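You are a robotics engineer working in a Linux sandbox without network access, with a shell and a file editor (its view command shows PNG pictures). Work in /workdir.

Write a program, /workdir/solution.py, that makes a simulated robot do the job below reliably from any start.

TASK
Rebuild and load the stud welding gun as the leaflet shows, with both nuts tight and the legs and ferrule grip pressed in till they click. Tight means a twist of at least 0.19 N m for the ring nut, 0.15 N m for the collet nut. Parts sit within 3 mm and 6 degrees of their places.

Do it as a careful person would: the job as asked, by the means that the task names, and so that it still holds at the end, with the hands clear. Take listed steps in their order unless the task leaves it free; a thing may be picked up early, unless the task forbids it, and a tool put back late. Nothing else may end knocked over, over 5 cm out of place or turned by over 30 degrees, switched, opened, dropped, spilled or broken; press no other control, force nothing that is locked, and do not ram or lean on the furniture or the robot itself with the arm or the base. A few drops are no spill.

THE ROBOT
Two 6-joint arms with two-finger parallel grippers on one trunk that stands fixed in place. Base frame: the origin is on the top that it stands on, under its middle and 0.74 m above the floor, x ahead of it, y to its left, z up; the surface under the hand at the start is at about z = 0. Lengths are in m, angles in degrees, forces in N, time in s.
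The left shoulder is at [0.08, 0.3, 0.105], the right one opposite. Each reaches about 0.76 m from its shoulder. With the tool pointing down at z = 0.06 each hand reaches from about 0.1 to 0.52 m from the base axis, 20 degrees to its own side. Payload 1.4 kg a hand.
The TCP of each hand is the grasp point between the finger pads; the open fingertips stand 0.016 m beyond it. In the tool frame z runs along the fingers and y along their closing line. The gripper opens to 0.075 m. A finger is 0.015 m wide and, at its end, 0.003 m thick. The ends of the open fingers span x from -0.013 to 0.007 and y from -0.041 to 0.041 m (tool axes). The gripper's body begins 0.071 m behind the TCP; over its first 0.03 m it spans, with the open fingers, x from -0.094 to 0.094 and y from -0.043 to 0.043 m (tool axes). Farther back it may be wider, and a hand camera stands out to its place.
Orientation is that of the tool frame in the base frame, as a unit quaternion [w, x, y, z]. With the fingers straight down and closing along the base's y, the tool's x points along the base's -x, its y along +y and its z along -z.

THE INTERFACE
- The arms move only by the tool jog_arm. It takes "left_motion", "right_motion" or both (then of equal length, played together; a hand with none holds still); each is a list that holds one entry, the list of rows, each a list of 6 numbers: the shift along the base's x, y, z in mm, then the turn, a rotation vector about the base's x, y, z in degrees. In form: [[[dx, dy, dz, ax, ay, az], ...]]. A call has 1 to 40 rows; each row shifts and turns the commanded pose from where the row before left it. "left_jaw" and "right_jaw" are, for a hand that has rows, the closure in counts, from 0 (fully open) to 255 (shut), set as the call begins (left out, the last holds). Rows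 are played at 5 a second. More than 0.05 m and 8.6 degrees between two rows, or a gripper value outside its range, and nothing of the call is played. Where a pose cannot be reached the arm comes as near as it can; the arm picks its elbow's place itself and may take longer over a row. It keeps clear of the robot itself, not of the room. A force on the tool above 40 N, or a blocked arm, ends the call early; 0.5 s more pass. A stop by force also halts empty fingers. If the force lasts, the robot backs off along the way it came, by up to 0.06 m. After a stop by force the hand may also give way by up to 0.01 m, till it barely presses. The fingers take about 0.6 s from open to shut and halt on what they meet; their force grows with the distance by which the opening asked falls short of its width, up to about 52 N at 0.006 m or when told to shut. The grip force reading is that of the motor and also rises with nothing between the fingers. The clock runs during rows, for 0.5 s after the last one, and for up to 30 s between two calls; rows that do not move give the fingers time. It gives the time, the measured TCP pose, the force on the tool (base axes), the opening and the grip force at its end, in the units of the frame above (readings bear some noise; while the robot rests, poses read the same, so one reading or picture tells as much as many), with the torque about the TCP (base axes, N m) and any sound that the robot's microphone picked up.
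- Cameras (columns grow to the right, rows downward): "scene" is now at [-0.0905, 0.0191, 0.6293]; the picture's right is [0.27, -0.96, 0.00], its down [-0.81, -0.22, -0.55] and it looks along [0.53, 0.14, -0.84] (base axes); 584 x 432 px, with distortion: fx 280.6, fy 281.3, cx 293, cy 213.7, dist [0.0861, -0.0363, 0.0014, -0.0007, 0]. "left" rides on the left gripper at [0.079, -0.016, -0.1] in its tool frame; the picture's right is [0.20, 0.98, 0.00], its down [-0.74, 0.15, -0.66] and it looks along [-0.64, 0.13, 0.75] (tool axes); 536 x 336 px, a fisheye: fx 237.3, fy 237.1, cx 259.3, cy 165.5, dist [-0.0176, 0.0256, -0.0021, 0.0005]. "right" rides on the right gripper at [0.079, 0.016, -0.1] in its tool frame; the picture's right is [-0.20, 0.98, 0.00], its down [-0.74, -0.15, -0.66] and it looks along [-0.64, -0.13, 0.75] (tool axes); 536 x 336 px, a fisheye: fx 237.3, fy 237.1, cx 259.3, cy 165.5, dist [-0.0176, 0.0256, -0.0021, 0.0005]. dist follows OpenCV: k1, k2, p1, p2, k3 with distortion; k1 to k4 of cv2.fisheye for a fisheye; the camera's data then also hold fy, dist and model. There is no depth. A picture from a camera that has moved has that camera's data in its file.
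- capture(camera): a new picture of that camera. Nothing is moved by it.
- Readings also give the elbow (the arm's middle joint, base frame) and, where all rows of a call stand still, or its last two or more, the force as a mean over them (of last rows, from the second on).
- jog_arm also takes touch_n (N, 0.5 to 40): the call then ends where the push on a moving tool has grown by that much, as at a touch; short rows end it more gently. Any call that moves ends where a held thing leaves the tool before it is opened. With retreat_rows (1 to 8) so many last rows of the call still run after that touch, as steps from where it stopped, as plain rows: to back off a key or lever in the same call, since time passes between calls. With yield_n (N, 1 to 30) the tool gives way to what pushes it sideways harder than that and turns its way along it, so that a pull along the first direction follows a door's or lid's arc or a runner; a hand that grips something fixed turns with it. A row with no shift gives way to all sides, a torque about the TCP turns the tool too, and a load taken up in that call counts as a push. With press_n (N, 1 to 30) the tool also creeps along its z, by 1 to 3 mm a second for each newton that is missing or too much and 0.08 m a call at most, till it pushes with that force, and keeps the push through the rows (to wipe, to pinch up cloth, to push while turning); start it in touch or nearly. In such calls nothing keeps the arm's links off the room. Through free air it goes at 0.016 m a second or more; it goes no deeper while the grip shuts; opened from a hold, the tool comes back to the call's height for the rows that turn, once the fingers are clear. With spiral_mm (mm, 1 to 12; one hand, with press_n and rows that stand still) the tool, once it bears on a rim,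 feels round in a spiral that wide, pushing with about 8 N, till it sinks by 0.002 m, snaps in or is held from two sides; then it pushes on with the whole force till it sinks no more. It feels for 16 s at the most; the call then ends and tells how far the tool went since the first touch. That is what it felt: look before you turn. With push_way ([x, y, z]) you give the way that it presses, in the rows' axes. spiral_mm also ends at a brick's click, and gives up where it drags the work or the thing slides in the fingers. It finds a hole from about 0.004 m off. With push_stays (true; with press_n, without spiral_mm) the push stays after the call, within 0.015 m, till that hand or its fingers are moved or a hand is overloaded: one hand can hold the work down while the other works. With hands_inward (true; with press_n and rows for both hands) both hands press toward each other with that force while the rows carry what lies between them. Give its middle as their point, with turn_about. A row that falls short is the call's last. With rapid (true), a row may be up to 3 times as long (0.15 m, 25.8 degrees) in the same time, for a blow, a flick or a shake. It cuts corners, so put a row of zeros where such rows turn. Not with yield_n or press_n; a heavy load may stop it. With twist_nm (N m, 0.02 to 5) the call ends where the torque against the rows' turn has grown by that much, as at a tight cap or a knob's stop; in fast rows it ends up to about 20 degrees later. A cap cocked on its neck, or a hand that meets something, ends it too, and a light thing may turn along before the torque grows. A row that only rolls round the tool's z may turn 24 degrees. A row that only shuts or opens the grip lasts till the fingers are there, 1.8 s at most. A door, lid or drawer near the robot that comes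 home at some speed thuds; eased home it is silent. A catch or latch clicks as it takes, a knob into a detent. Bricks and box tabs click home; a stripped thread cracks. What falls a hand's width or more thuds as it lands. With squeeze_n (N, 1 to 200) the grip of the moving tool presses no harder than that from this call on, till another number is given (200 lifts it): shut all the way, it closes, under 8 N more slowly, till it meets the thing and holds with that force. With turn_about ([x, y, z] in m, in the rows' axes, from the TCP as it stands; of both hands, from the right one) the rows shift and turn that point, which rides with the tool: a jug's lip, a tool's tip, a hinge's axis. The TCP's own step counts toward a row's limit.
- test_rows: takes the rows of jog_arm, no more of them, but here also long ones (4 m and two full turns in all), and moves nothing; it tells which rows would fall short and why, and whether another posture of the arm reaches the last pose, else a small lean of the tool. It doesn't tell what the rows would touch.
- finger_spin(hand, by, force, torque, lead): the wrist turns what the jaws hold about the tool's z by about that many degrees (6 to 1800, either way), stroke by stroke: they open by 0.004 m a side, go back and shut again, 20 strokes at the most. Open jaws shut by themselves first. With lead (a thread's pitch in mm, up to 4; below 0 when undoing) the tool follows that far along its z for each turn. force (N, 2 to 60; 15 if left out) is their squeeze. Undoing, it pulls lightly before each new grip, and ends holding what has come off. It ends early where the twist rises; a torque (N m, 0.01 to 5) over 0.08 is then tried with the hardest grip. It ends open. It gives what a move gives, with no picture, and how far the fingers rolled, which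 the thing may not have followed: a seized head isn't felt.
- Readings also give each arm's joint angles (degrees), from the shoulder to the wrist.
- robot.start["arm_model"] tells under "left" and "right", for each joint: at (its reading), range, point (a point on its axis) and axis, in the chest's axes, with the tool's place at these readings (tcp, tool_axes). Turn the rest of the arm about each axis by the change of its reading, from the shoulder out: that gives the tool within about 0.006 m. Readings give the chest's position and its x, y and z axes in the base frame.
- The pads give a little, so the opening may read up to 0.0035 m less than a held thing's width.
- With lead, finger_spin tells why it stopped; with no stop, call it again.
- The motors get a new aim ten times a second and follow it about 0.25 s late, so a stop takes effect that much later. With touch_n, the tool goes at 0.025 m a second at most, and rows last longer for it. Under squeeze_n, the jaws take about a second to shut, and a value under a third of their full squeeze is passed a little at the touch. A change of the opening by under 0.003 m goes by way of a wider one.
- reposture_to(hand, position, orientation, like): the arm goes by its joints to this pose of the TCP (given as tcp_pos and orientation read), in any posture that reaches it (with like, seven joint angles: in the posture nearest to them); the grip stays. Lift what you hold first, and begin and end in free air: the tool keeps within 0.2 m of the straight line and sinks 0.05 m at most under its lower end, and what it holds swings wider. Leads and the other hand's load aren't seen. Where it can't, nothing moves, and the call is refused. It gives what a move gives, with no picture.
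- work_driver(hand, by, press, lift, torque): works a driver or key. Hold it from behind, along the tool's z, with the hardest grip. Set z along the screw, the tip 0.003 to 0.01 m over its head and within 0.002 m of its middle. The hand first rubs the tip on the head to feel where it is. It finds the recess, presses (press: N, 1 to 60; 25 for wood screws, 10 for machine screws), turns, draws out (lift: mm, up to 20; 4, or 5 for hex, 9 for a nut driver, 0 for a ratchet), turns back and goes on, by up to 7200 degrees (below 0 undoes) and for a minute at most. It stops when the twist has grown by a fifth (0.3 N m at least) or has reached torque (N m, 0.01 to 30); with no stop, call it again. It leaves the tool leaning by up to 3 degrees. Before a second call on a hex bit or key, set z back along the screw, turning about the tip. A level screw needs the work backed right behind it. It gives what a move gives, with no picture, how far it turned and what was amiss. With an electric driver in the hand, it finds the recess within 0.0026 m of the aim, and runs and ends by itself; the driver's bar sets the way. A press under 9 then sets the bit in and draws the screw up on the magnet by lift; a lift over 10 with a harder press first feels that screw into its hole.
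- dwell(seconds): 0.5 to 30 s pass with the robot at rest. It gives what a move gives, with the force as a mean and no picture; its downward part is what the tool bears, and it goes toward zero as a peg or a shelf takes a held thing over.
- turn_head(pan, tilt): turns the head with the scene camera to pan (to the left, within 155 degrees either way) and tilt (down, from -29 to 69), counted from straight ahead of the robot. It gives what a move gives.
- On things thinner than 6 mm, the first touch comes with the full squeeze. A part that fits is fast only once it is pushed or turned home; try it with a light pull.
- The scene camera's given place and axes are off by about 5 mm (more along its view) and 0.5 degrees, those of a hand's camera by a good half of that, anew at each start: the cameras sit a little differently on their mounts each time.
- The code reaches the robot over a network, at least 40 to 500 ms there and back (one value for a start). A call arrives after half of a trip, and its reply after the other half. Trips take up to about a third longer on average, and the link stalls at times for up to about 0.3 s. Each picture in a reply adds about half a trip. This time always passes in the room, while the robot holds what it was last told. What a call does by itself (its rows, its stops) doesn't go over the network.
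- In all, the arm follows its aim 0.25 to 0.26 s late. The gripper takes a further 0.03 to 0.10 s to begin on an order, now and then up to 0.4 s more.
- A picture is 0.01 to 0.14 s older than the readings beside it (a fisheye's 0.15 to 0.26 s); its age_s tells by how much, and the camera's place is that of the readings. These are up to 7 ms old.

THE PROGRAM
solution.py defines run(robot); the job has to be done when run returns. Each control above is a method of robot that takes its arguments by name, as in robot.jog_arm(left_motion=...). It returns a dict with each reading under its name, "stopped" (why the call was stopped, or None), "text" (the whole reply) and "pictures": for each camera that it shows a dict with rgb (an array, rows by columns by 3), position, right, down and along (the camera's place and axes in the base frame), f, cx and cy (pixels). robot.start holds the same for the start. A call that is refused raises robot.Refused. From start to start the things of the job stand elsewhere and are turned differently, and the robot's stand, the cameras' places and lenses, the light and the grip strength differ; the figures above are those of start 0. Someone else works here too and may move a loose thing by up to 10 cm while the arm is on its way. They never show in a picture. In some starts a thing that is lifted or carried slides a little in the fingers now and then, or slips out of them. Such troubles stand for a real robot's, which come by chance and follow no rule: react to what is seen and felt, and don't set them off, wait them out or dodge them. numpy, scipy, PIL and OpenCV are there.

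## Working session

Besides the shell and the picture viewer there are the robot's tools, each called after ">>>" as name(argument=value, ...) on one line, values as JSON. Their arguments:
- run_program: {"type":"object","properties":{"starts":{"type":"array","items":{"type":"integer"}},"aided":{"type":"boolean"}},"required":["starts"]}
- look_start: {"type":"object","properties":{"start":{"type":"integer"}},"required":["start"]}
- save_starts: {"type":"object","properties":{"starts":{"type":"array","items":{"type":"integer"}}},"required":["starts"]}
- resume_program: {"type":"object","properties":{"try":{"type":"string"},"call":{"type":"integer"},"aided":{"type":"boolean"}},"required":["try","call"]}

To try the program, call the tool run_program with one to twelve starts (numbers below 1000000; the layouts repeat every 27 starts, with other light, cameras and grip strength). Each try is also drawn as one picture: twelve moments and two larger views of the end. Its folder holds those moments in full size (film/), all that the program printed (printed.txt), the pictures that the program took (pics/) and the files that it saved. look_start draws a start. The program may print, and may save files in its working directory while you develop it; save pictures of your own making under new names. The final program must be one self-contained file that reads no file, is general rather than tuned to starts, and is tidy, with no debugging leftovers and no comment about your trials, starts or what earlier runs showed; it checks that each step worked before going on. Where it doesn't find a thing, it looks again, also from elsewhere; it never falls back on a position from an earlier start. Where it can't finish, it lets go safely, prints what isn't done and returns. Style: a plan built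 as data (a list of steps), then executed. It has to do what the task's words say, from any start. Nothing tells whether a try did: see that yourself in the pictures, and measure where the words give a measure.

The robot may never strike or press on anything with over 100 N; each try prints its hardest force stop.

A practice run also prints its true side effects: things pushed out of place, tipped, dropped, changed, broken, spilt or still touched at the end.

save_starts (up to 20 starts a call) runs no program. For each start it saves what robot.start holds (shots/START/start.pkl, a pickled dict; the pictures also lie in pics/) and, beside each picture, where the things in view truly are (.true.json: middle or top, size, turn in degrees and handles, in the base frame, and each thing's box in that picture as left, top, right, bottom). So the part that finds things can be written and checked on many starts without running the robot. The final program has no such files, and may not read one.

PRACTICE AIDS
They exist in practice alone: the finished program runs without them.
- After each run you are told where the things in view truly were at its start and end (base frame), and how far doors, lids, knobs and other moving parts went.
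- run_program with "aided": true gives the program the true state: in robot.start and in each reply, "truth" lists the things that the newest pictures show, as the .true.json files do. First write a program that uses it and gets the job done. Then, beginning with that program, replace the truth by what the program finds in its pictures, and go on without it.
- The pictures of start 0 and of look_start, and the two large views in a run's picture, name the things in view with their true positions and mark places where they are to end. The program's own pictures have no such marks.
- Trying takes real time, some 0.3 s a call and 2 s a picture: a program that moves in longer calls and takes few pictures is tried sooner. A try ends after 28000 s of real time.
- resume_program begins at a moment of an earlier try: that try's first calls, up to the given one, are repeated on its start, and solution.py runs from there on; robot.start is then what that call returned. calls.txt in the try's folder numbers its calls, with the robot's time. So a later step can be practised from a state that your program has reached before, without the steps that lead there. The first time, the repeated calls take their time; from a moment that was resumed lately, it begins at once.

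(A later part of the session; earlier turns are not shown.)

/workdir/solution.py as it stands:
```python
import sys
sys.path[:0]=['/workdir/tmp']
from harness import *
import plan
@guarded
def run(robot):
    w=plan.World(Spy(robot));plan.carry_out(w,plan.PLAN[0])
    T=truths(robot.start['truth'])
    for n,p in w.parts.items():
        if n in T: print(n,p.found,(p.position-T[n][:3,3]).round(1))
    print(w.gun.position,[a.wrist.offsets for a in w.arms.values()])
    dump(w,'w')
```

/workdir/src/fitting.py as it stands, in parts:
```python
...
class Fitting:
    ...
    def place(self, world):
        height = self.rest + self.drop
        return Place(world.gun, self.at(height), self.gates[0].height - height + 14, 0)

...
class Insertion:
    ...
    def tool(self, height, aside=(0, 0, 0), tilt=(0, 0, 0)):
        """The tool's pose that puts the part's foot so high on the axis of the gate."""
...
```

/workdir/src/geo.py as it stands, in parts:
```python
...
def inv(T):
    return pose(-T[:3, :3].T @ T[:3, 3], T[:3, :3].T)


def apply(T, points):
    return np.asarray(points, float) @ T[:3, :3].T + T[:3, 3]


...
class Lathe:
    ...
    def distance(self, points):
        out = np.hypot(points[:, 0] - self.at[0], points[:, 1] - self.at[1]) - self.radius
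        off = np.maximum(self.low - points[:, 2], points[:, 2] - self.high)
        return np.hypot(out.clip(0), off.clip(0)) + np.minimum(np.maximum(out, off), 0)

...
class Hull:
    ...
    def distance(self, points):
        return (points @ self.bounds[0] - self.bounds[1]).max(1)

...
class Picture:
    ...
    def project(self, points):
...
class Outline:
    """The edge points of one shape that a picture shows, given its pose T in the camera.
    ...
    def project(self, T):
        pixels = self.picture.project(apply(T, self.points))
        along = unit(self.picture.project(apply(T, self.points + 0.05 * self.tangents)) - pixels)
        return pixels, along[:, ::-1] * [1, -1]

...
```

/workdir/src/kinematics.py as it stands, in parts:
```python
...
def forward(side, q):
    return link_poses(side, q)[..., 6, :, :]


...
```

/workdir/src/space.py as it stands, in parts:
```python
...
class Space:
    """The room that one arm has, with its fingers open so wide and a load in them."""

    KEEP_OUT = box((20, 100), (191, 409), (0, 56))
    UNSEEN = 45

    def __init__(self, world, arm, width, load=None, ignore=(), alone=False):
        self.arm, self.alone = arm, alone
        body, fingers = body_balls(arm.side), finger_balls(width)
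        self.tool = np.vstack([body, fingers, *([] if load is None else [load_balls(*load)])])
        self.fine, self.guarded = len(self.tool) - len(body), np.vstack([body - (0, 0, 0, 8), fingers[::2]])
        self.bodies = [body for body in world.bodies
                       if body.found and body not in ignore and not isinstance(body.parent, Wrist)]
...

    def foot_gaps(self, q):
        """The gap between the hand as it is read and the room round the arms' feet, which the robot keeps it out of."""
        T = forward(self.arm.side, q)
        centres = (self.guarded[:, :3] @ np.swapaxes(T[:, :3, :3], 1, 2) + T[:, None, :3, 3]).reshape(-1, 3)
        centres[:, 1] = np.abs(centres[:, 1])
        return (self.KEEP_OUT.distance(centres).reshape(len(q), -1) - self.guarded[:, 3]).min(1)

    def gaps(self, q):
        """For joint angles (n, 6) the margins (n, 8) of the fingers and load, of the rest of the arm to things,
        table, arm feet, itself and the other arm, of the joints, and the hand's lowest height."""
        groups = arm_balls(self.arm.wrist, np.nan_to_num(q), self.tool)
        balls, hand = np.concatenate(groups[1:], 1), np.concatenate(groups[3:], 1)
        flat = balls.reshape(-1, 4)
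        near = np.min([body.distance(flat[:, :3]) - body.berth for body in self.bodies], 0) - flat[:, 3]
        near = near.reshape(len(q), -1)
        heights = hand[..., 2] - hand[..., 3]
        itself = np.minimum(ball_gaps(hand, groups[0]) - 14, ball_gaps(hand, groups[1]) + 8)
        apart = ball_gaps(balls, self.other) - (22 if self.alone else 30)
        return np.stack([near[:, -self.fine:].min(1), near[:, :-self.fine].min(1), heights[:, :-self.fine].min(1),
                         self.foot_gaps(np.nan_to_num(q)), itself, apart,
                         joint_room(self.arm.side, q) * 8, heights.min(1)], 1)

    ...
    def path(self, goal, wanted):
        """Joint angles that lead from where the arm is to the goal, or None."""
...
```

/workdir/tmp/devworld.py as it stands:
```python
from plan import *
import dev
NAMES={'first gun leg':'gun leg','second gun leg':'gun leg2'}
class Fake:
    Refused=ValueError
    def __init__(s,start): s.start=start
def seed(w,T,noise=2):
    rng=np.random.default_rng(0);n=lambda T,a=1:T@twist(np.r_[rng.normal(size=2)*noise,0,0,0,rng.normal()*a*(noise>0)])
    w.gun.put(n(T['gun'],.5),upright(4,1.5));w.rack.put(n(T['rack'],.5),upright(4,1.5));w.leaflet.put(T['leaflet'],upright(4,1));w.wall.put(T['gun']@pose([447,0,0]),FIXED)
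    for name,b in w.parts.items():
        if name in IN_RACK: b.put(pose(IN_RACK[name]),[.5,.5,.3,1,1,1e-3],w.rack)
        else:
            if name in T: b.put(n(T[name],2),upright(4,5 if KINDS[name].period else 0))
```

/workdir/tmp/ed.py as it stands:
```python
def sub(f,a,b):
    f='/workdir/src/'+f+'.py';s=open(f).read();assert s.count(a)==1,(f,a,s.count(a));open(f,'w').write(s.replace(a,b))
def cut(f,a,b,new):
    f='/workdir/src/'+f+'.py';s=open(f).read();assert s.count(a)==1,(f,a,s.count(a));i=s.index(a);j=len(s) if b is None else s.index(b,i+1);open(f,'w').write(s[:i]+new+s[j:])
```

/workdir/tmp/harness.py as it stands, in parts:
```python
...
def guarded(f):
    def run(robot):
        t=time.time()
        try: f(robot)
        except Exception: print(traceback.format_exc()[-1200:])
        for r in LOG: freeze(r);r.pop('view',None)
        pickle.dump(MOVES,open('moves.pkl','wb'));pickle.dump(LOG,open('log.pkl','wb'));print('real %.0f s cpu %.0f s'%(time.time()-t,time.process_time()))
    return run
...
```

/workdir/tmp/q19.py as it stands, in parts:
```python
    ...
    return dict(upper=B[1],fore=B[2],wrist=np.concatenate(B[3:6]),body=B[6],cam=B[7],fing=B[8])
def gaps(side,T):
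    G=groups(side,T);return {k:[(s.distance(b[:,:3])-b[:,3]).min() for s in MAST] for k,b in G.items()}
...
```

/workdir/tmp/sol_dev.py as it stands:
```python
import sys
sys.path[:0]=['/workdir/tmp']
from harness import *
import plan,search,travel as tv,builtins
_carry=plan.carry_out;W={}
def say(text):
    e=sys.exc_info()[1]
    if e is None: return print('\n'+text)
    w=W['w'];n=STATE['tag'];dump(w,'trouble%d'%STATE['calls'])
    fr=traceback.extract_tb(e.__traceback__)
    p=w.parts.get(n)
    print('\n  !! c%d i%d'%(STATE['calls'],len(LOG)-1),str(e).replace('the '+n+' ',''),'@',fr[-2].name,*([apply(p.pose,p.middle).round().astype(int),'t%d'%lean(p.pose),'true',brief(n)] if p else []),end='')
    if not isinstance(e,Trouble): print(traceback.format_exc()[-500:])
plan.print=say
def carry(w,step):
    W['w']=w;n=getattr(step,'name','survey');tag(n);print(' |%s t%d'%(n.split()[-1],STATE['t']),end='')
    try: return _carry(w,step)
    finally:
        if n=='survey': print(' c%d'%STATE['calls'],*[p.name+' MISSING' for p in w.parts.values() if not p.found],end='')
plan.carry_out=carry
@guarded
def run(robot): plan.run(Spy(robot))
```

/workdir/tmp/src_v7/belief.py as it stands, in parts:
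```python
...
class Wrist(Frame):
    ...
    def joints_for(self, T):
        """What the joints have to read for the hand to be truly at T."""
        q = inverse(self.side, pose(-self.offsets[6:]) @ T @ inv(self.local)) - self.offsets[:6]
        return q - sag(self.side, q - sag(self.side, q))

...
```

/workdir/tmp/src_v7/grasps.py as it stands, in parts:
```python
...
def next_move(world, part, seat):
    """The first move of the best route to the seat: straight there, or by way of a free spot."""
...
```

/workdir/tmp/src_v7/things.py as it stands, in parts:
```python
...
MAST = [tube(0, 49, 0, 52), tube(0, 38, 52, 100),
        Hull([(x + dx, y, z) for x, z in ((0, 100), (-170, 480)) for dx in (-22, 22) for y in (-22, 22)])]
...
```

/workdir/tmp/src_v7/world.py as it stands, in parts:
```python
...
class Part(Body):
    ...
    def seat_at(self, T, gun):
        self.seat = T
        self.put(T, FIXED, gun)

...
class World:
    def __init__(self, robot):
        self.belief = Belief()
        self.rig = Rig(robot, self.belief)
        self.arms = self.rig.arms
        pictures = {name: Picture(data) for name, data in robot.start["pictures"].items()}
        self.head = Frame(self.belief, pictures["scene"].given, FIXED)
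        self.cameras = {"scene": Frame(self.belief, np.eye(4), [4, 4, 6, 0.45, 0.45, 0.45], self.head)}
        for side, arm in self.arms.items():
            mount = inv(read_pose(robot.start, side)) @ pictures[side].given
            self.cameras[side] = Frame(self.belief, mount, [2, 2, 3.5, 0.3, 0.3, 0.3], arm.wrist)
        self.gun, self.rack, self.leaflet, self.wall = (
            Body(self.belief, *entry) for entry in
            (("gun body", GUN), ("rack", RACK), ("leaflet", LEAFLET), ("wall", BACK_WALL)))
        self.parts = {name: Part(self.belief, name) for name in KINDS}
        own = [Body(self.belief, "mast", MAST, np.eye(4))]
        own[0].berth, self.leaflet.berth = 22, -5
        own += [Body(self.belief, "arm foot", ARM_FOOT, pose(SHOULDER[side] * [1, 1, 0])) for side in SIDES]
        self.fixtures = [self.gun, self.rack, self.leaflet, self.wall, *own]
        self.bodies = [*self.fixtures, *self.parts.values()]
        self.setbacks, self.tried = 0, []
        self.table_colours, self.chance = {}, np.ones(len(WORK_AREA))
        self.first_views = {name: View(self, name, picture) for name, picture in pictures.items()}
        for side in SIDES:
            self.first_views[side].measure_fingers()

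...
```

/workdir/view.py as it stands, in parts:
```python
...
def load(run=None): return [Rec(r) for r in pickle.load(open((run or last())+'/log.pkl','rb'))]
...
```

```bash
cd /workdir; cat > tmp/q20.py <<'EOF'
from dev import *
from things import *
import json
ims=[]
for n in ('062_left','355_scene'):
    f='/workdir/runs/044_start318/pics/'+n;d=json.load(open(f+'.json'));d['rgb']=cv2.imread(f+'.png')
    p=Picture(d);T=inv(p.given);o=Outline(p,MAST,T);px=o.project(T)[0];c=p.project(apply(T,[0,0,50]))
    im=cv2.resize(np.clip(d['rgb']*1.3,0,255).astype('uint8'),None,fx=4,fy=4,interpolation=cv2.INTER_CUBIC)
    for x,y in px: cv2.circle(im,(int(x*4+2),int(y*4+2)),1,(0,255,0),-1)
    im=cv2.copyMakeBorder(im,400,400,400,400,0);x,y=(c*4+400).astype(int);ims.append(im[y-280:y+280,x-300:x+300])
cv2.imwrite('/workdir/tmp/a.png',np.hstack(ims))
EOF
./py tmp/q20.py
```

```text
(no output)
```

View /workdir/tmp/a.png

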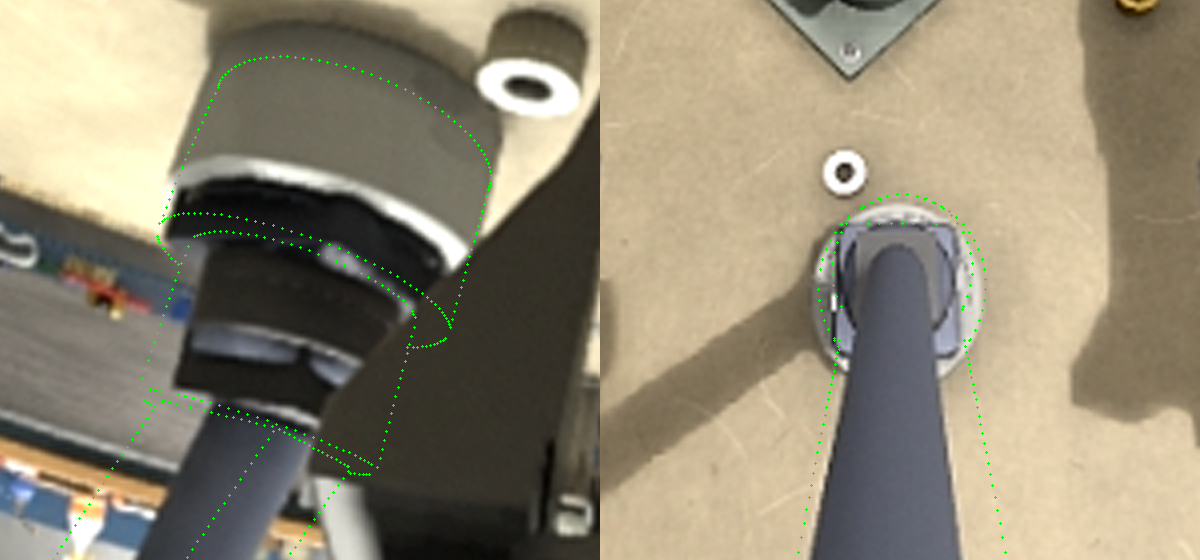

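```bash
cd /workdir; cat > tmp/e1.py <<'EOF'
import sys; sys.path.insert(0,'/workdir/tmp')
from ed import *
sub('space','''    KEEP_OUT = box((20, 100), (191, 409), (0, 56))
''','''    KEEP_OUT = [(box((20, 100), (191, 409), (0, 56)), 0), *((solid, 8) for solid in MAST)]
''')
cut('space','    def foot_gaps','    def gaps','''    def keep_out_gaps(self, q):
        """The gap between the hand as it is read and the room round the arms' feet and the mast, which the robot
        keeps it out of."""
        T = forward(self.arm.side, q)
        centres = (self.guarded[:, :3] @ np.swapaxes(T[:, :3, :3], 1, 2) + T[:, None, :3, 3]).reshape(-1, 3)
        centres[:, 1] = np.abs(centres[:, 1])
        gaps = np.min([solid.distance(centres) - margin for solid, margin in self.KEEP_OUT], 0)
        return (gaps.reshape(len(q), -1) - self.guarded[:, 3]).min(1)

''')
sub('space','self.foot_gaps(','self.keep_out_gaps(')
sub('space','table, arm feet, itself','table, keep-out, itself')
sub('world','own[0].berth, self.leaflet.berth = 22, -5','own[0].berth, self.leaflet.berth = 9, -5')
EOF
python3 tmp/e1.py; cat > tmp/q21.py <<'EOF'
from snaps import *
import time
w=pickle.load(open('/workdir/runs/046_start318/w.pkl','rb'))
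w.fixtures[4].berth=9
for st in PLAN[1:]:
    if isinstance(st,Tightening): continue
    part=w.parts[st.name];t=time.time()
    m=next_move(w,part,st.place(w));sp=Space(w,m.arm,m.width,ignore=[part],alone=True)
    print(st.name,m.arm.side,'%.0f'%m.cost,sp.gaps(m.arm.wrist.joints_for(m.tool[None])).round(),'%.1fs'%(time.time()-t));part.seat_at(st.at(st.rest),w.gun)
EOF
./py tmp/q21.py; (./py tmp/tight2.py 2 all 0 1 2 3 4 5 6 7 8 9 10 11 12 > tmp/o1.txt &  ./py tmp/tight2.py 2 all 13 14 15 16 17 18 19 20 21 22 23 24 25 26 > tmp/o2.txt; wait); cat tmp/o1.txt tmp/o2.txt
```

```text
plunge spring left 18 [[ 23.  25.  91. 110. 181. 104. 262.  16.]] 2.0s
gun piston left 11 [[ 21.  29.  92.  50.  30. 271. 297.  36.]] 0.6s
ring nut right 15 [[ 57.  34.  49.  48. 185.  29. 372.   2.]] 0.6s
dust bellows left 63 [[ 12.  30.  81.  19.  16. 326. 254.   5.]] 10.1s
stud collet right 12 [[ 48.  41.  78. 244. 188. 470. 440.  21.]] 0.5s
collet nut left 25 [[  7.  21.  26.  31. 103. 218. 287.   3.]] 0.9s
long weld stud left 16 [[ 12.  34.  65. 277. 187. 280. 378.  30.]] 0.4s
first gun leg right 18 [[ 23.  49. 112. 237. 186. 407. 386.  65.]] 1.1s
second gun leg right 14 [[ 47. 116. 112. 272. 187. 464. 402.  65.]] 1.1s
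foot plate right 18 [[ 85.  21.  37. 121.  94. 385. 281.   1.]] 0.2s
ferrule grip left 16 [[ 72.  47.  59.  59. 185.  56. 339.  13.]] 0.5s
ceramic ferrule right 37 [[ 17.  31.  53. 212. 176. 232. 196.   7.]] 2.6s
10 1 plate l c49 f31.7 r-0.7 j64 w6 roll-5
15 1 piston l c47 f36.2 r3.5 j6 w8 roll-1
20 0 spring l c50 f3.4 r-0.4 j48 w6 roll0 | bellows l c57 f21.4 r17.9 j16 w12 roll0 | grip l c42 f66.2 r1.9 j43 w8 roll-5
20 1 spring l c50 f3.4 r-0.4 j42 w6 roll0
```

```bash
cd /workdir; cp tmp/sol_dev.py solution.py
```

```text
(no output)
```

>>> run_program(starts=[313,319,312,323,316,318], aided=true)

```text
start 313: the program ran to its end; ended at 1100 s after 543 calls; force stops 0; side effects: none; picture: runs/047_start313/film.png
truly, at the start (base frame, m): plunge spring middle [0.228, 0.234, 0.011], turned 93.0 degrees; gun piston middle [0.068, -0.144, 0.029], turned -18.0 degrees; dust bellows middle [0.365, -0.066, 0.011], turned 15.0 degrees; stud collet middle [0.343, -0.248, 0.019], turned -88.0 degrees; long weld stud middle [0.33, -0.395, 0.029], turned -90.0 degrees; foot plate middle [0.06, -0.472, 0.006], turned 49.0 degrees; ceramic ferrule middle [0.124, -0.224, 0.008], turned 75.0 degrees; ring nut middle [0.292, -0.008, 0.008], turned -87.0 degrees; collet nut middle [0.156, -0.146, 0.008], turned 90.0 degrees; gun leg middle [0.33, -0.445, 0.063], turned -90.0 degrees; gun leg middle [0.33, -0.495, 0.063], turned -90.0 degrees; ferrule grip middle [0.392, -0.553, 0.01], turned -39.0 degrees; leaflet middle [0.518, 0.097, 0.133], turned -91.0 degrees
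truly, at the end (base frame, m): gun piston middle [0.28, -0.15, 0.141], turned -1.0 degrees; dust bellows middle [0.28, -0.15, 0.142], turned 8.0 degrees; long weld stud middle [0.28, -0.151, 0.198], turned -11.0 degrees; foot plate middle [0.28, -0.15, 0.2], turned -90.0 degrees; ceramic ferrule middle [0.28, -0.15, 0.214], turned 70.0 degrees; ring nut middle [0.28, -0.15, 0.123], turned -88.0 degrees; collet nut middle [0.28, -0.15, 0.166], turned 37.0 degrees; gun leg middle [0.28, -0.104, 0.149], turned -20.0 degrees; gun leg middle [0.28, -0.196, 0.149], turned 20.0 degrees; ferrule grip middle [0.28, -0.15, 0.205], turned -9.0 degrees
 |survey t0 c20 |spring t68 d=114.8 |piston t136 d=110.9 |nut t182 d=118.2 |nut t236 606 no 0.00 1080 0.76 |bellows t380/162 d=130.6 |collet t439 d=153.6 |nut t487 d=160.5 |nut t539 1084 0.52 |stud t687 d=172.6 |leg t733 d=90.2c |leg t783 d=89.8c |plate t841 d=194.1 |grip t946 205:204 d=194.5c |ferrule t997 [! 506  w 1: the arm would meet the robot's body; short by 0.00]
  !! c509 i149 the left arm was stopped @ settle [ 120 -215    8] t0 true (124,-224 z0-16 t0 y75) d=205.8
The gun is rebuilt and loaded.
real 839 s cpu 120 s

start 319: the program ran to its end; ended at 1044 s after 495 calls; force stops 0; side effects: none; picture: runs/047_start319/film.png
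truly, at the start (base frame, m): plunge spring middle [0.201, 0.368, 0.011], turned -153.0 degrees; gun piston middle [0.344, 0.344, 0.029], turned 136.0 degrees; dust bellows middle [0.21, 0.175, 0.011], turned -54.0 degrees; stud collet middle [0.317, -0.297, 0.019], turned 67.0 degrees; long weld stud middle [0.38, -0.145, 0.029], turned -90.0 degrees; foot plate middle [0.125, 0.015, 0.006], turned -56.0 degrees; ceramic ferrule middle [0.199, -0.002, 0.008], turned -106.0 degrees; ring nut middle [0.486, -0.035, 0.008], turned -156.0 degrees; collet nut middle [0.283, 0.301, 0.008], turned 121.0 degrees; gun leg middle [0.38, -0.195, 0.063], turned -90.0 degrees; gun leg middle [0.38, -0.245, 0.063], turned -90.0 degrees; ferrule grip middle [0.256, -0.078, 0.01], turned -75.0 degrees; leaflet middle [0.643, 0.436, 0.133], turned -93.0 degrees
truly, at the end (base frame, m): gun piston middle [0.33, 0.1, 0.141], turned 89.0 degrees; dust bellows middle [0.33, 0.1, 0.142], turned 42.0 degrees; stud collet middle [0.33, 0.1, 0.173], turned 58.0 degrees; long weld stud middle [0.33, 0.1, 0.198], turned -11.0 degrees; foot plate middle [0.329, 0.1, 0.2], turned -90.0 degrees; ceramic ferrule middle [0.33, 0.099, 0.214], turned -46.0 degrees; ring nut middle [0.33, 0.1, 0.123], turned -146.0 degrees; collet nut middle [0.33, 0.1, 0.166], turned 20.0 degrees; gun leg middle [0.33, 0.146, 0.149], turned -50.0 degrees; gun leg middle [0.33, 0.054, 0.149], turned -50.0 degrees; ferrule grip middle [0.329, 0.1, 0.205], turned -35.0 degrees
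 |survey t0 c15 |spring t51 d=112.9 |piston t97 125:125/116 d=110.7 |nut t154 d=118.8 |nut t209 884 no 0.05 1074 0.95 |bellows t346 d=130.9 seat [0.8 1.7 0.1 0.2 0.4] |collet t405 d=153.8 |nut t464 d=160.1 |nut t520 1089 0.69 |stud t678 d=172.4 |leg t731 d=88.7c |leg t794 114:115/103 d=90.3c |plate t864 d=194.8 |grip t919 d=194.7c |ferrule t982 d=209.1
The gun is rebuilt and loaded.
real 748 s cpu 85 s

start 312: the program ran to its end; ended at 508 s after 196 calls; force stops 0; side effects: none; picture: runs/047_start312/film.png
truly, at the start (base frame, m): plunge spring middle [0.372, 0.219, 0.011], turned 147.0 degrees; dust bellows middle [0.153, 0.509, 0.011], turned -17.0 degrees; stud collet middle [0.258, 0.001, 0.019], turned 27.0 degrees; long weld stud middle [0.33, -0.095, 0.029], turned -90.0 degrees; foot plate middle [0.43, 0.054, 0.006], turned -96.0 degrees; ceramic ferrule middle [0.255, -0.178, 0.008], turned 121.0 degrees; ring nut middle [0.306, 0.377, 0.008], turned -177.0 degrees; collet nut middle [0.299, 0.561, 0.008], turned 63.0 degrees; gun leg middle [0.33, -0.145, 0.063], turned -90.0 degrees; gun leg middle [0.33, -0.195, 0.063], turned -90.0 degrees; ferrule grip middle [0.191, 0.251, 0.01], turned -69.0 degrees; leaflet middle [0.566, 0.453, 0.133], turned -78.0 degrees
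truly, at the end (base frame, m): gun piston middle [0.118, 0.32, 0.01], turned 153.0 degrees; dust bellows middle [0.153, 0.509, 0.011], turned -17.0 degrees; stud collet middle [0.258, 0.001, 0.019], turned 27.0 degrees; long weld stud middle [0.33, -0.095, 0.029], turned -90.0 degrees; foot plate middle [0.43, 0.054, 0.006], turned -96.0 degrees; ceramic ferrule middle [0.255, -0.178, 0.008], turned 121.0 degrees; ring nut middle [0.306, 0.377, 0.008], turned -177.0 degrees; collet nut middle [0.299, 0.561, 0.008], turned 63.0 degrees; gun leg middle [0.33, -0.145, 0.063], turned -90.0 degrees; gun leg middle [0.33, -0.195, 0.063], turned -90.0 degrees; ferrule grip middle [0.191, 0.251, 0.01], turned -69.0 degrees; leaflet middle [0.566, 0.453, 0.133], turned -78.0 degrees
 |survey t0 c15 |spring t51 d=113.6 |piston t90 [! 51 stopped in row 9 (left hand): the held thing left the tool]
  !! c51 i18 the left arm was stopped @ glide [134 371  69] t0 true (120,327 z-1-20 t92 y151)
  !! c61 i21 is nowhere to be seen @ do [134 371  69] t0 true 
  !! c85 i31 no arm can bring to its place @ fetch [118 323   9] t90 true (120,327 z-1-20 t92 y151)
  !! c98 i35 no arm can bring to its place @ fetch [115 342   2] t89 true (120,327 z-1-20 t92 y151) [! 117   22: the arm would meet the robot's body; short by 0.00]
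  !! c120 i42 has moved @ fetch [118 322   9] t92 true (120,327 z-1-20 t92 y151)
  !! c124 i42 no arm can bring to its place @ fetch [118 322   9] t92 true (120,327 z-1-20 t92 y151) [! 139   22: the arm would meet the robot's body; short by 0.00] [! 143  w 6: the arm would meet the robot's body; short by 0.00] [! 145  w 1: the arm would meet the robot's body; short by 0.00]
  !! c148 i47 the left arm was stopped @ glide [117 321  10] t79 true (120,327 z-1-20 t92 y151)
  !! c152 i47 no arm can bring to its place @ fetch [117 321  10] t79 true (120,327 z-1-20 t92 y151)
  !! c164 i51 is nowhere to be seen @ do [130 346  34] t0 true (120,327 z-1-20 t92 y151) [! 180   22: the arm would meet the robot's body; short by 0.00] [! 187  w 5: the arm would meet the robot's body; short by 0.00] [! 189  w 1: the arm would meet the robot's body; short by 0.00]
  !! c192 i57 the left arm was stopped @ glide [117 321  11] t78 true (118,320 z-1-20 t92 y153)
Not done: fitting the gun piston, fitting the ring nut, tightening the ring nut, fitting the dust bellows, fitting the stud collet, fitting the collet nut, tightening the collet nut, fitting the long weld stud, fitting the first gun leg, fitting the second gun leg, fitting the foot plate, fitting the ferrule grip, fitting the ceramic ferrule.
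real 365 s cpu 90 s

start 323: the program ran to its end; ended at 1387 s after 739 calls; force stops 0; side effects: none; picture: runs/047_start323/film.png
truly, at the start (base frame, m): plunge spring middle [0.181, 0.065, 0.011], turned 152.0 degrees; gun piston middle [0.238, 0.173, 0.029], turned 44.0 degrees; dust bellows middle [0.416, -0.004, 0.011], turned -46.0 degrees; stud collet middle [0.385, -0.286, 0.019], turned -150.0 degrees; long weld stud middle [0.33, -0.195, 0.029], turned -90.0 degrees; foot plate middle [0.229, -0.136, 0.006], turned -169.0 degrees; ceramic ferrule middle [0.434, -0.281, 0.008], turned -108.0 degrees; ring nut middle [0.398, 0.24, 0.008], turned 140.0 degrees; collet nut middle [0.131, 0.108, 0.008], turned -40.0 degrees; gun leg middle [0.33, -0.245, 0.063], turned -90.0 degrees; gun leg middle [0.33, -0.295, 0.063], turned -90.0 degrees; ferrule grip middle [0.142, -0.016, 0.01], turned -170.0 degrees; leaflet middle [0.584, 0.326, 0.133], turned -97.0 degrees
truly, at the end (base frame, m): gun piston middle [0.28, 0.05, 0.141], turned 0.0 degrees; dust bellows middle [0.28, 0.05, 0.142], turned -107.0 degrees; stud collet middle [0.279, 0.05, 0.173], turned 151.0 degrees; foot plate middle [0.28, 0.05, 0.2], turned -90.0 degrees; ceramic ferrule middle [0.28, 0.05, 0.214], turned -118.0 degrees; ring nut middle [0.28, 0.05, 0.123], turned 61.0 degrees; collet nut middle [0.28, 0.05, 0.166], turned 60.0 degrees; gun leg middle [0.28, 0.096, 0.149], turned -50.0 degrees; gun leg middle [0.28, 0.004, 0.149], turned 111.0 degrees; ferrule grip middle [0.28, 0.05, 0.205], turned -99.0 degrees; leaflet middle [0.584, 0.326, 0.133], turned -97.0 degrees
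 |survey t0 c15 |spring t54 d=112.8 |piston t99 125:125 d=111.5 |nut t135 d=118.5 |nut t183 1082 0.65 |bellows t310 d=131.3 |collet t357 d=153.5 |nut t397 d=160.8 |nut t445 1087 0.41 |stud t581 192:191/182 d=172.9 |leg t633 114:114/106 d=88.8c |leg t699 114:128 SLID [-3  0 -2  0  9  0]/126/127 114:127/127/127 114:127
  !! c446 i129 does not go in @ run [275  11 186] t3 true (280,96 z90-208 t0 y-50) (286,11 z115-233 t6 y-16) 114:127/127/126 114:127/127/127 114:127
  !! c508 i145 does not go in @ run [276  14 185] t3 true (280,96 z90-208 t0 y-50) (286,13 z115-233 t3 y-15)
  !! c522 i147 the right arm was stopped @ glide [266 -10 171] t4 true (280,96 z90-208 t0 y-50) (275,-12 z99-218 t5 y-16) [! 531 stopped in row 11 (right hand): the held thing left the tool thud, thud]
  !! c531 i149 the right arm was stopped @ travel [ 323 -183  257] t4 true (280,96 z90-208 t0 y-50) (213,-286 z-1-11 t90 y-110)
  !! c566 i159 is not where it was put @ do [440 -90   5] t90 true (280,96 z90-208 t0 y-50) (456,-90 z-2-12 t90 y44) d=86.9c |plate t1183 [! 623 stopped in row 8 (right hand): the held thing left the tool]
  !! c623 i176 the right arm was stopped @ glide [ 205 -137   36] t0 true (224,-138 z0-11 t0 y-169) 223:222 208:208 d=194.1 |grip t1283 d=194.7c |ferrule t1332 d=208.0
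The gun is rebuilt and loaded.
real 1049 s cpu 196 s

start 316: the program ran to its end; ended at 1697 s after 872 calls; force stops 0; side effects: none; picture: runs/047_start316/film.png
truly, at the start (base frame, m): plunge spring middle [0.449, 0.043, 0.011], turned -155.0 degrees; gun piston middle [0.426, 0.259, 0.029], turned -36.0 degrees; dust bellows middle [0.161, 0.218, 0.011], turned -176.0 degrees; stud collet middle [0.295, -0.255, 0.019], turned 4.0 degrees; long weld stud middle [0.38, -0.145, 0.029], turned -90.0 degrees; foot plate middle [0.183, -0.092, 0.006], turned 61.0 degrees; ceramic ferrule middle [0.24, -0.313, 0.008], turned 31.0 degrees; ring nut middle [0.285, 0.269, 0.008], turned -57.0 degrees; collet nut middle [0.333, 0.4, 0.008], turned 55.0 degrees; gun leg middle [0.38, -0.195, 0.063], turned -90.0 degrees; gun leg middle [0.38, -0.245, 0.063], turned -90.0 degrees; ferrule grip middle [0.283, -0.083, 0.01], turned -143.0 degrees; leaflet middle [0.609, 0.332, 0.133], turned -99.0 degrees
truly, at the end (base frame, m): gun piston middle [0.33, 0.1, 0.141], turned -90.0 degrees; dust bellows middle [0.33, 0.1, 0.142], turned 75.0 degrees; stud collet middle [0.33, 0.1, 0.173], turned 58.0 degrees; long weld stud middle [0.33, 0.099, 0.198], turned 165.0 degrees; foot plate middle [0.329, 0.1, 0.2], turned 90.0 degrees; ceramic ferrule middle [0.33, 0.1, 0.214], turned 102.0 degrees; ring nut middle [0.33, 0.1, 0.123], turned -88.0 degrees; collet nut middle [0.33, 0.1, 0.166], turned 16.0 degrees; gun leg middle [0.33, 0.146, 0.149], turned -61.0 degrees; gun leg middle [0.33, 0.054, 0.149], turned -40.0 degrees; ferrule grip middle [0.329, 0.1, 0.205], turned -114.0 degrees
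 |survey t0 c31 |spring t92 d=114.8 |piston t137 d=110.9 |nut t179 d=118.7 |nut t235 1080 0.71 |bellows t383 170:171/170/170 170:171/169/155 d=131.6 |collet t507 d=153.4 |nut t555 d=161.2 |nut t601 1086 0.80 |stud t757 SLID [-2  0  2  0  9  0] 192:194/193/193 192:194/193/193 192:194
  !! c436 i125 does not go in @ run [319  96 229] t0 true (334,101 z202-252 t2 y-10) 192:194/193/194 192:194/194/194 192:195
  !! c495 i141 does not go in @ run [323  95 229] t0 true (340,99 z200-251 t4 y-10) 192:195/194/194 192:194/195/195 192:196
  !! c559 i157 does not go in @ run [320  96 229] t0 true (338,100 z199-250 t6 y-11) 192:195/194/184 d=176.5 seat None
  !! c611 i172 is not in its seat @ do [320  96 199] t0 true (498,7 z0-8 t90 y154)
  !! c630 i180 is not where it was @ take [481   5  24] t0 true (498,7 z0-8 t90 y154)
  !! c653 i190 is nowhere to be seen @ do [481   5  24] t0 true (498,7 z0-8 t90 y154) d=171.5 |leg t1397 d=88.8c |leg t1461 d=89.1c |plate t1514 d=194.5 |grip t1567 d=194.0c |ferrule t1620 d=207.1
The gun is rebuilt and loaded.
real 1230 s cpu 158 s

start 318: the program ran to its end; ended at 936 s after 542 calls; force stops 0; side effects: none; picture: runs/047_start318/film.png
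truly, at the start (base frame, m): plunge spring middle [0.231, -0.118, 0.011], turned -104.0 degrees; gun piston middle [0.139, 0.098, 0.029], turned 101.0 degrees; dust bellows middle [0.114, 0.169, 0.011], turned -106.0 degrees; stud collet middle [0.477, -0.272, 0.019], turned 139.0 degrees; long weld stud middle [0.442, -0.117, 0.029], turned -45.0 degrees; foot plate middle [0.304, -0.277, 0.006], turned 157.0 degrees; ceramic ferrule middle [0.341, 0.065, 0.008], turned -24.0 degrees; ring nut middle [0.208, 0.245, 0.008], turned 174.0 degrees; collet nut middle [0.076, 0.035, 0.008], turned 146.0 degrees; gun leg middle [0.477, -0.152, 0.063], turned -45.0 degrees; gun leg middle [0.513, -0.187, 0.063], turned -45.0 degrees; ferrule grip middle [0.207, -0.171, 0.01], turned 74.0 degrees; leaflet middle [0.265, 0.417, 0.133], turned -42.0 degrees
truly, at the end (base frame, m): dust bellows middle [0.233, 0.021, 0.142], turned 176.0 degrees; foot plate middle [0.233, 0.021, 0.2], turned -45.0 degrees; ceramic ferrule middle [0.233, 0.021, 0.214], turned -109.0 degrees; ring nut middle [0.233, 0.021, 0.123], turned 130.0 degrees; collet nut middle [0.234, 0.021, 0.166], turned -162.0 degrees; gun leg middle [0.201, 0.054, 0.149], turned 15.0 degrees; gun leg middle [0.266, -0.011, 0.149], turned 45.0 degrees; ferrule grip middle [0.233, 0.021, 0.205], turned 71.0 degrees; leaflet middle [0.265, 0.417, 0.133], turned -42.0 degrees
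 |survey t0 c15 |spring t47 d=113.0 |piston t83 d=110.6 |nut t120 d=118.7 |nut t178 1080 0.46 |bellows t317 170:170/159 d=132.4 |collet t379 d=153.2 |nut t417 179:181/180/179 d=160.0 |nut t493 1085 0.41 |stud t638 d=171.8 |leg t676 114:114 d=89.7c |leg t725 d=89.7c |plate t774 d=194.6 |grip t826 205:206 d=194.6c |ferrule t884 214.5:214 d=207.6
The gun is rebuilt and loaded.
real 747 s cpu 99 s
```

```bash
cd /workdir; cat tmp/q9.py tmp/zoom.py tmp/foot.py; ./py tmp/q9.py 047_start316 104 126
```

```text
from harness import *
run,a,b=sys.argv[1],int(sys.argv[2]),int(sys.argv[3])
L=pickle.load(open(f'/workdir/runs/{run}/log.pkl','rb'))
for i in range(a,b):
    r=L[i];P=r['poses'];n=r['tag']
    if n not in P: print(i,r['cam'],r['call'],'-');continue
    G=inv(P['gun body']);T=G@P[n];side=r['parents'][n]
    print(i,r['cam'][0],r['call'],'foot',T[:3,3].round(1),'ax',(T[:2,2]/RAD).round(1),*(['inhand',(inv(P[n])@r['wrists'][side])[:3,3].round(1),(r['wrists'][side][:3,2]).round(2)] if side in SIDES else []),[(f[0].split()[-1],round(f[1],2)) for f in r['fits'] if f[0] in(n,'gun body')])
import sys
from show import *
run=sys.argv[1];L=load('/workdir/runs/'+run);h=int(sys.argv[2]);ims=[];lab=[]
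for i in map(int,sys.argv[3:]):
    r=L[i];f=[f for f in r['fits'] if f[0]==r['tag']]
    if not f: continue
    c=f[-1][2].mean(0)
    for pts in ([],[f[-1][2]]):
        ims.append(overlay(pic(r),pts,centre=tuple(c),half=(h*0.6,h),out=240,gain=1.5));lab.append(str(i))
sheet(ims,min(8,len(ims)),'/workdir/tmp/a.png',labels=lab)
import sys
from show import load,overlay,pic,sheet
from snaps import *
run=sys.argv[1];L=load('/workdir/runs/'+run);h=int(sys.argv[2]);zc=float(sys.argv[3]);ims=[];lab=[]
for i in map(int,sys.argv[4:]):
    r=L[i];p=picture(r['jpg'],r['data']);P=r['poses'];n=r['tag'];back=inv(r['camT'])
    c=p.project(apply(back@P[n],(0,0,zc)))
    pts=[f[2] for f in r['fits'] if f[0]==n][-1:]+[f[2] for f in r['fits'] if f[0]=='gun body'][-1:]
    hh=h*p.f[0]/norm(apply(back@P[n],(0,0,0)))
    for q in ([],pts):
        ims.append(overlay(pic(r),q,centre=tuple(c),half=(hh*0.5,hh),out=240,gain=1.3));lab.append(str(i))
sheet(ims,min(8,len(ims)),'/workdir/tmp/a.png',labels=lab)
104 l 366 foot [ -0.  -0. 159.] ax [-0. -0.] [('body', 0.8), ('body', 0.8), ('nut', 0.72), ('nut', 0.73)]
105 r 367 foot [ -0.8   0.1 158. ] ax [-0.4  0.7] [('body', 0.76), ('body', 0.76), ('nut', 0.61), ('nut', 0.62)]
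106 l 370 foot [  49.9 -244.6    3.7] ax [0.1 1.1] [('stud', 0.87), ('stud', 0.86)]
107 l 372 foot [  49.9 -244.6    3.7] ax [-0.1  1.1] [('stud', 0.85), ('stud', 0.86)]
108 l 375 foot [  50.  -244.6    3.6] ax [-0.4  1. ] [('stud', 0.82), ('stud', 0.83)]
109 l 379 foot [  50.5 -245.    40.4] ax [-0.4  1. ] inhand [-1.   5.9 42.6] [ 0.1  -0.58 -0.81] [('stud', 0.77)]
110 l 382 foot [  1.6   1.4 205.1] ax [-3.1  0.4] inhand [-0.6  4.3 40.4] [ 0.69 -0.01 -0.73] [('body', 0.79), ('body', 0.79), ('stud', 0.7)]
111 r 383 foot [  1.5   1.4 205.1] ax [-3.1  0.4] inhand [-0.6  4.3 40.4] [ 0.69 -0.01 -0.73] [('body', 0.75), ('body', 0.76), ('stud', 0.38)]
112 l 385 foot [ -0.   -1.1 199.4] ax [-2.5  0.2] inhand [-0.2  2.5 40.5] [ 0.65 -0.   -0.76] [('body', 0.81), ('body', 0.85), ('stud', 0.67)]
113 r 386 foot [  0.1  -1.3 199.2] ax [-2.5  0.2] inhand [-0.2  2.5 40.5] [ 0.65 -0.   -0.76] [('body', 0.74), ('body', 0.74), ('stud', 0.32)]
114 l 391 foot [  1.8  -0.3 196.6] ax [-3.8  0.1] inhand [ 0.   1.1 41.4] [ 0.61 -0.   -0.79] [('body', 0.82), ('body', 0.84), ('stud', 0.68)]
115 r 392 foot [  1.8  -0.3 196.7] ax [-3.8  0.1] inhand [ 0.   1.1 41.4] [ 0.61 -0.   -0.79] [('body', 0.75), ('body', 0.75), ('stud', 0.22)]
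116 l 400 foot [  1.2  -0.5 195.7] ax [-0.9  0. ] inhand [ 0.1  1.  41.5] [ 0.55 -0.   -0.83] [('body', 0.74), ('body', 0.74), ('stud', 0.69)]
117 r 401 foot [  1.2  -0.5 195.7] ax [-0.9  0.1] inhand [ 0.1  1.  41.5] [ 0.55 -0.   -0.83] [('body', 0.75), ('body', 0.76), ('stud', 0.25)]
118 l 409 foot [ -0.2  -1.5 196.9] ax [ 0.4 -0. ] inhand [ 0.   1.1 41.6] [ 0.54 -0.   -0.84] [('body', 0.81), ('body', 0.85), ('stud', 0.7)]
119 r 410 foot [ -0.2  -1.6 197. ] ax [ 0.5 -0. ] inhand [ 0.   1.1 41.6] [ 0.54 -0.   -0.84] [('body', 0.75), ('body', 0.76), ('stud', 0.23)]
120 l 414 foot [  0.3   0.3 196.6] ax [ 0.3 -0.2] inhand [ 0.   1.3 41.6] [ 0.54  0.   -0.84] [('body', 0.85), ('body', 0.86), ('stud', 0.73)]
121 r 415 foot [  0.3   0.3 196.7] ax [ 0.3 -0.2] inhand [ 0.   1.3 41.6] [ 0.54  0.   -0.84] [('body', 0.75), ('body', 0.76), ('stud', 0.23)]
122 l 423 foot [ -1.2  -0.1 197.7] ax [-0.4  0.2] inhand [ 0.   1.3 41.7] [ 0.55 -0.   -0.84] [('body', 0.86), ('body', 0.86), ('stud', 0.68)]
123 r 424 foot [ -1.2  -0.1 197.8] ax [-0.4  0.2] inhand [ 0.   1.3 41.7] [ 0.55 -0.   -0.84] [('body', 0.75), ('body', 0.76), ('stud', 0.22)]
124 l 432 foot [ -1.2  -1.3 197.1] ax [ 0.5 -0.1] inhand [ 0.   1.5 41.6] [ 0.54 -0.   -0.84] [('body', 0.82), ('body', 0.84), ('stud', 0.7)]
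125 r 433 foot [ -1.1  -1.3 197.2] ax [ 0.5 -0.1] inhand [ 0.   1.5 41.6] [ 0.54 -0.   -0.84] [('body', 0.73), ('body', 0.74), ('stud', 0.26)]
```

```bash
cd /workdir; ./py tmp/foot.py 047_start316 45 20 109 110 111 114 115 120 121 125
```

```text
(no output)
```

View /workdir/tmp/a.png

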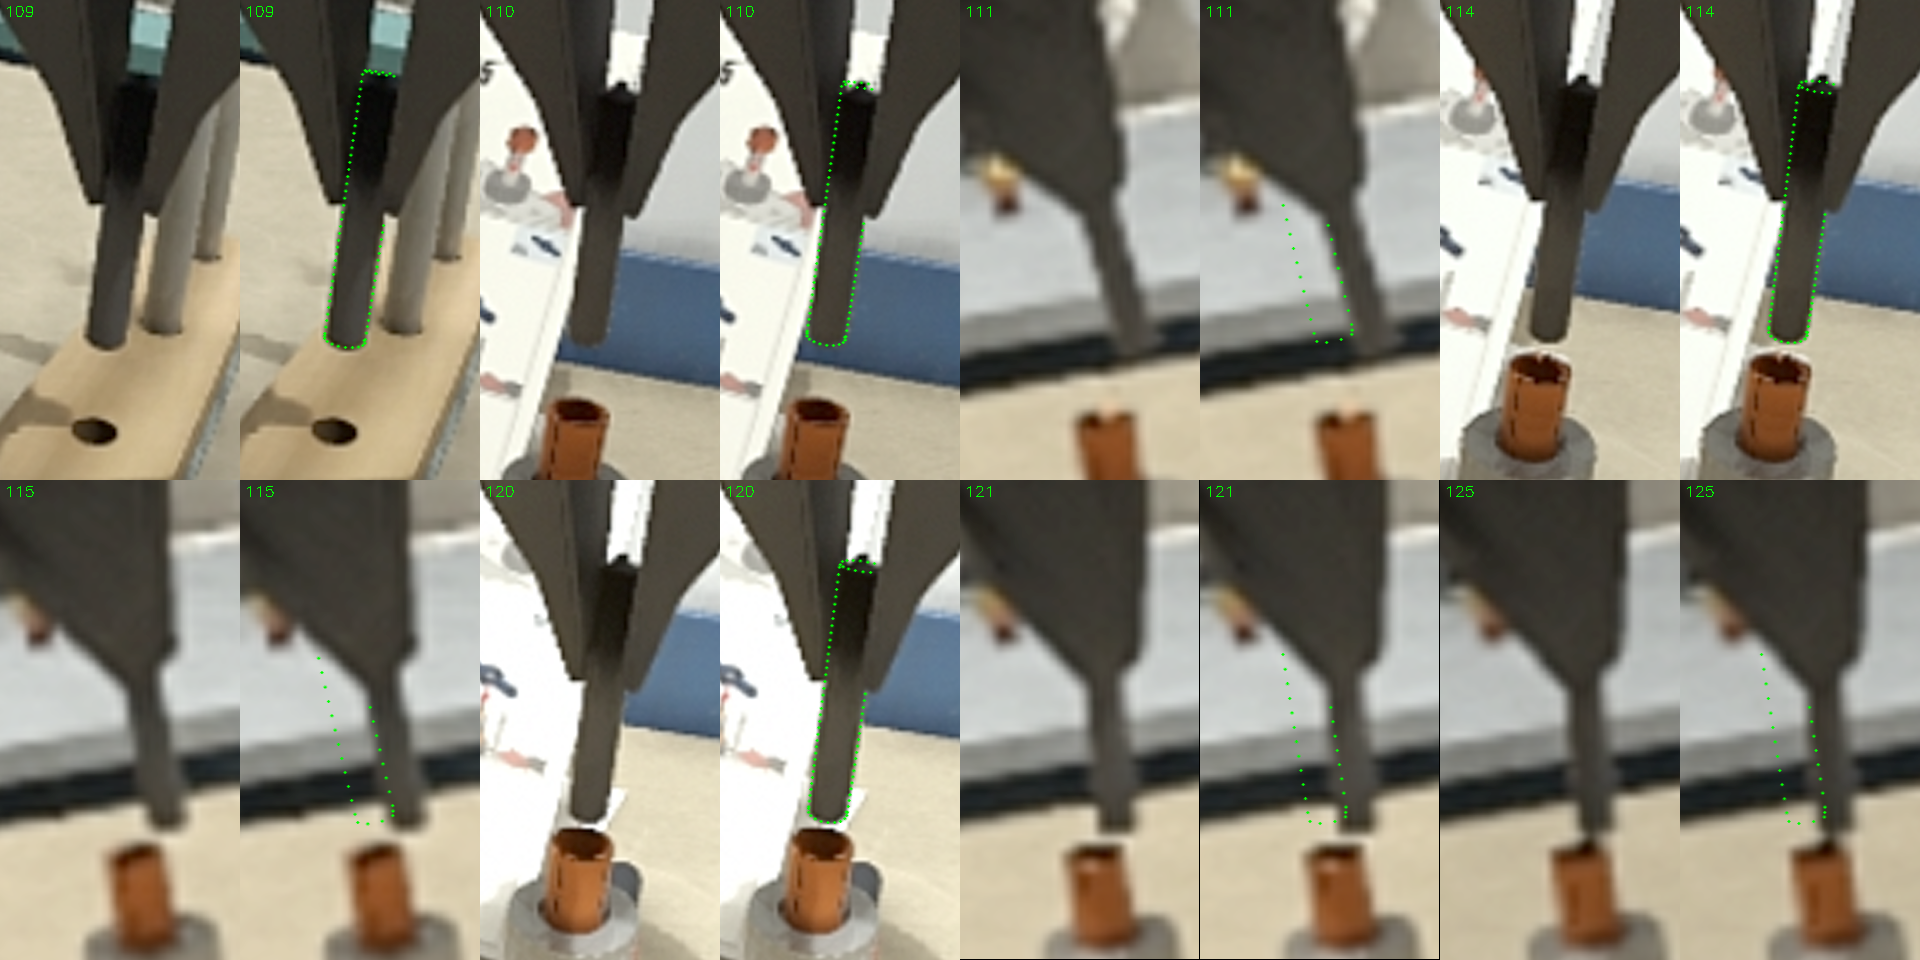

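```bash
cd /workdir; ./py tmp/q9.py 047_start323 107 124; ./py tmp/foot.py 047_start323 80 50 111 112 113 114 115 116 117 118
```

```text
107 r 361 foot [ -0.1  45.7 121.8] ax [-0.3  0.1] inhand [-2.3  5.8 51. ] [ 0.67 -0.38 -0.64] [('body', 0.68), ('body', 0.68), ('leg', 0.57)]
108 l 372 foot [ 0. 46. 91.] ax [-0. -0.] [('body', 0.8), ('body', 0.8), ('leg', 0.84), ('leg', 0.86)]
109 r 373 foot [ 0.3 45.9 90.2] ax [-0.6  0.5] [('body', 0.65), ('body', 0.67), ('leg', 0.75), ('leg', 0.76)]
110 r 377 foot [  50.2 -344.9    3.6] ax [-0.7  0.2] [('leg', 0.69), ('leg', 0.69)]
111 r 379 foot [  50.3 -344.9    3.6] ax [-0.6 -0. ] [('leg', 0.7), ('leg', 0.72)]
112 r 382 foot [  50.3 -344.7    3.4] ax [-0.1  0.4] [('leg', 0.67), ('leg', 0.72)]
113 r 387 foot [  46.6 -345.2   42.8] ax [ 0.4 -0.1] inhand [-2.4  1.4 80.2] [ 0.36 -0.21 -0.91] [('leg', 0.55)]
114 r 389 foot [  1.8 -51.9 129.7] ax [-0.2  0.9] inhand [-3.4  2.1 77.8] [ 0.33  0.25 -0.91] [('body', 0.64), ('body', 0.64), ('leg', 0.57)]
115 l 390 foot [ -0.3 -53.5 129.8] ax [1.2 2. ] inhand [-3.3  2.  77.6] [ 0.33  0.25 -0.91] [('body', 0.67), ('body', 0.68), ('leg', 0.75)]
116 r 392 foot [  1.5 -51.5 128.6] ax [-1.   0.2] inhand [-2.   1.  77.4] [ 0.33  0.26 -0.91] [('body', 0.64), ('body', 0.64), ('leg', 0.52)]
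117 l 393 foot [  1.1 -51.7 128.7] ax [-0.7  0.3] inhand [-1.9  1.  77.2] [ 0.33  0.26 -0.91] [('body', 0.67), ('body', 0.69), ('leg', 0.79)]
118 r 400 foot [  6.  -45.6 128.8] ax [-1.7 -0.6] inhand [-1.6  0.8 77.1] [ 0.34  0.27 -0.9 ] [('body', 0.64), ('body', 0.64), ('leg', 0.6)]
119 l 401 foot [ -4.2 -53.7 127.1] ax [5.1 4.7] inhand [-0.6  0.2 79.2] [ 0.34  0.27 -0.9 ] [('body', 0.68), ('body', 0.69), ('leg', 0.24)]
120 r 409 foot [  3.2 -44.6 126.4] ax [-1.  -0.5] inhand [-0.6  0.2 79.2] [ 0.43  0.35 -0.83] [('body', 0.68), ('body', 0.68), ('leg', 0.55)]
121 l 410 foot [  4.2 -44.1 128.4] ax [-1.7 -0.9] inhand [-0.6  0.3 77.3] [ 0.43  0.35 -0.83] [('body', 0.7), ('body', 0.71), ('leg', 0.54)]
122 r 418 foot [  7.  -40.5 128.1] ax [-1.8 -1.5] inhand [-1.7  1.1 77.6] [ 0.43  0.35 -0.83] [('body', 0.69), ('body', 0.69), ('leg', 0.61)]
123 l 419 foot [  5.2 -42.  127.9] ax [-0.3 -0.3] inhand [-1.9  1.3 77.7] [ 0.43  0.35 -0.83] [('body', 0.67), ('body', 0.7), ('leg', 0.5)]
```

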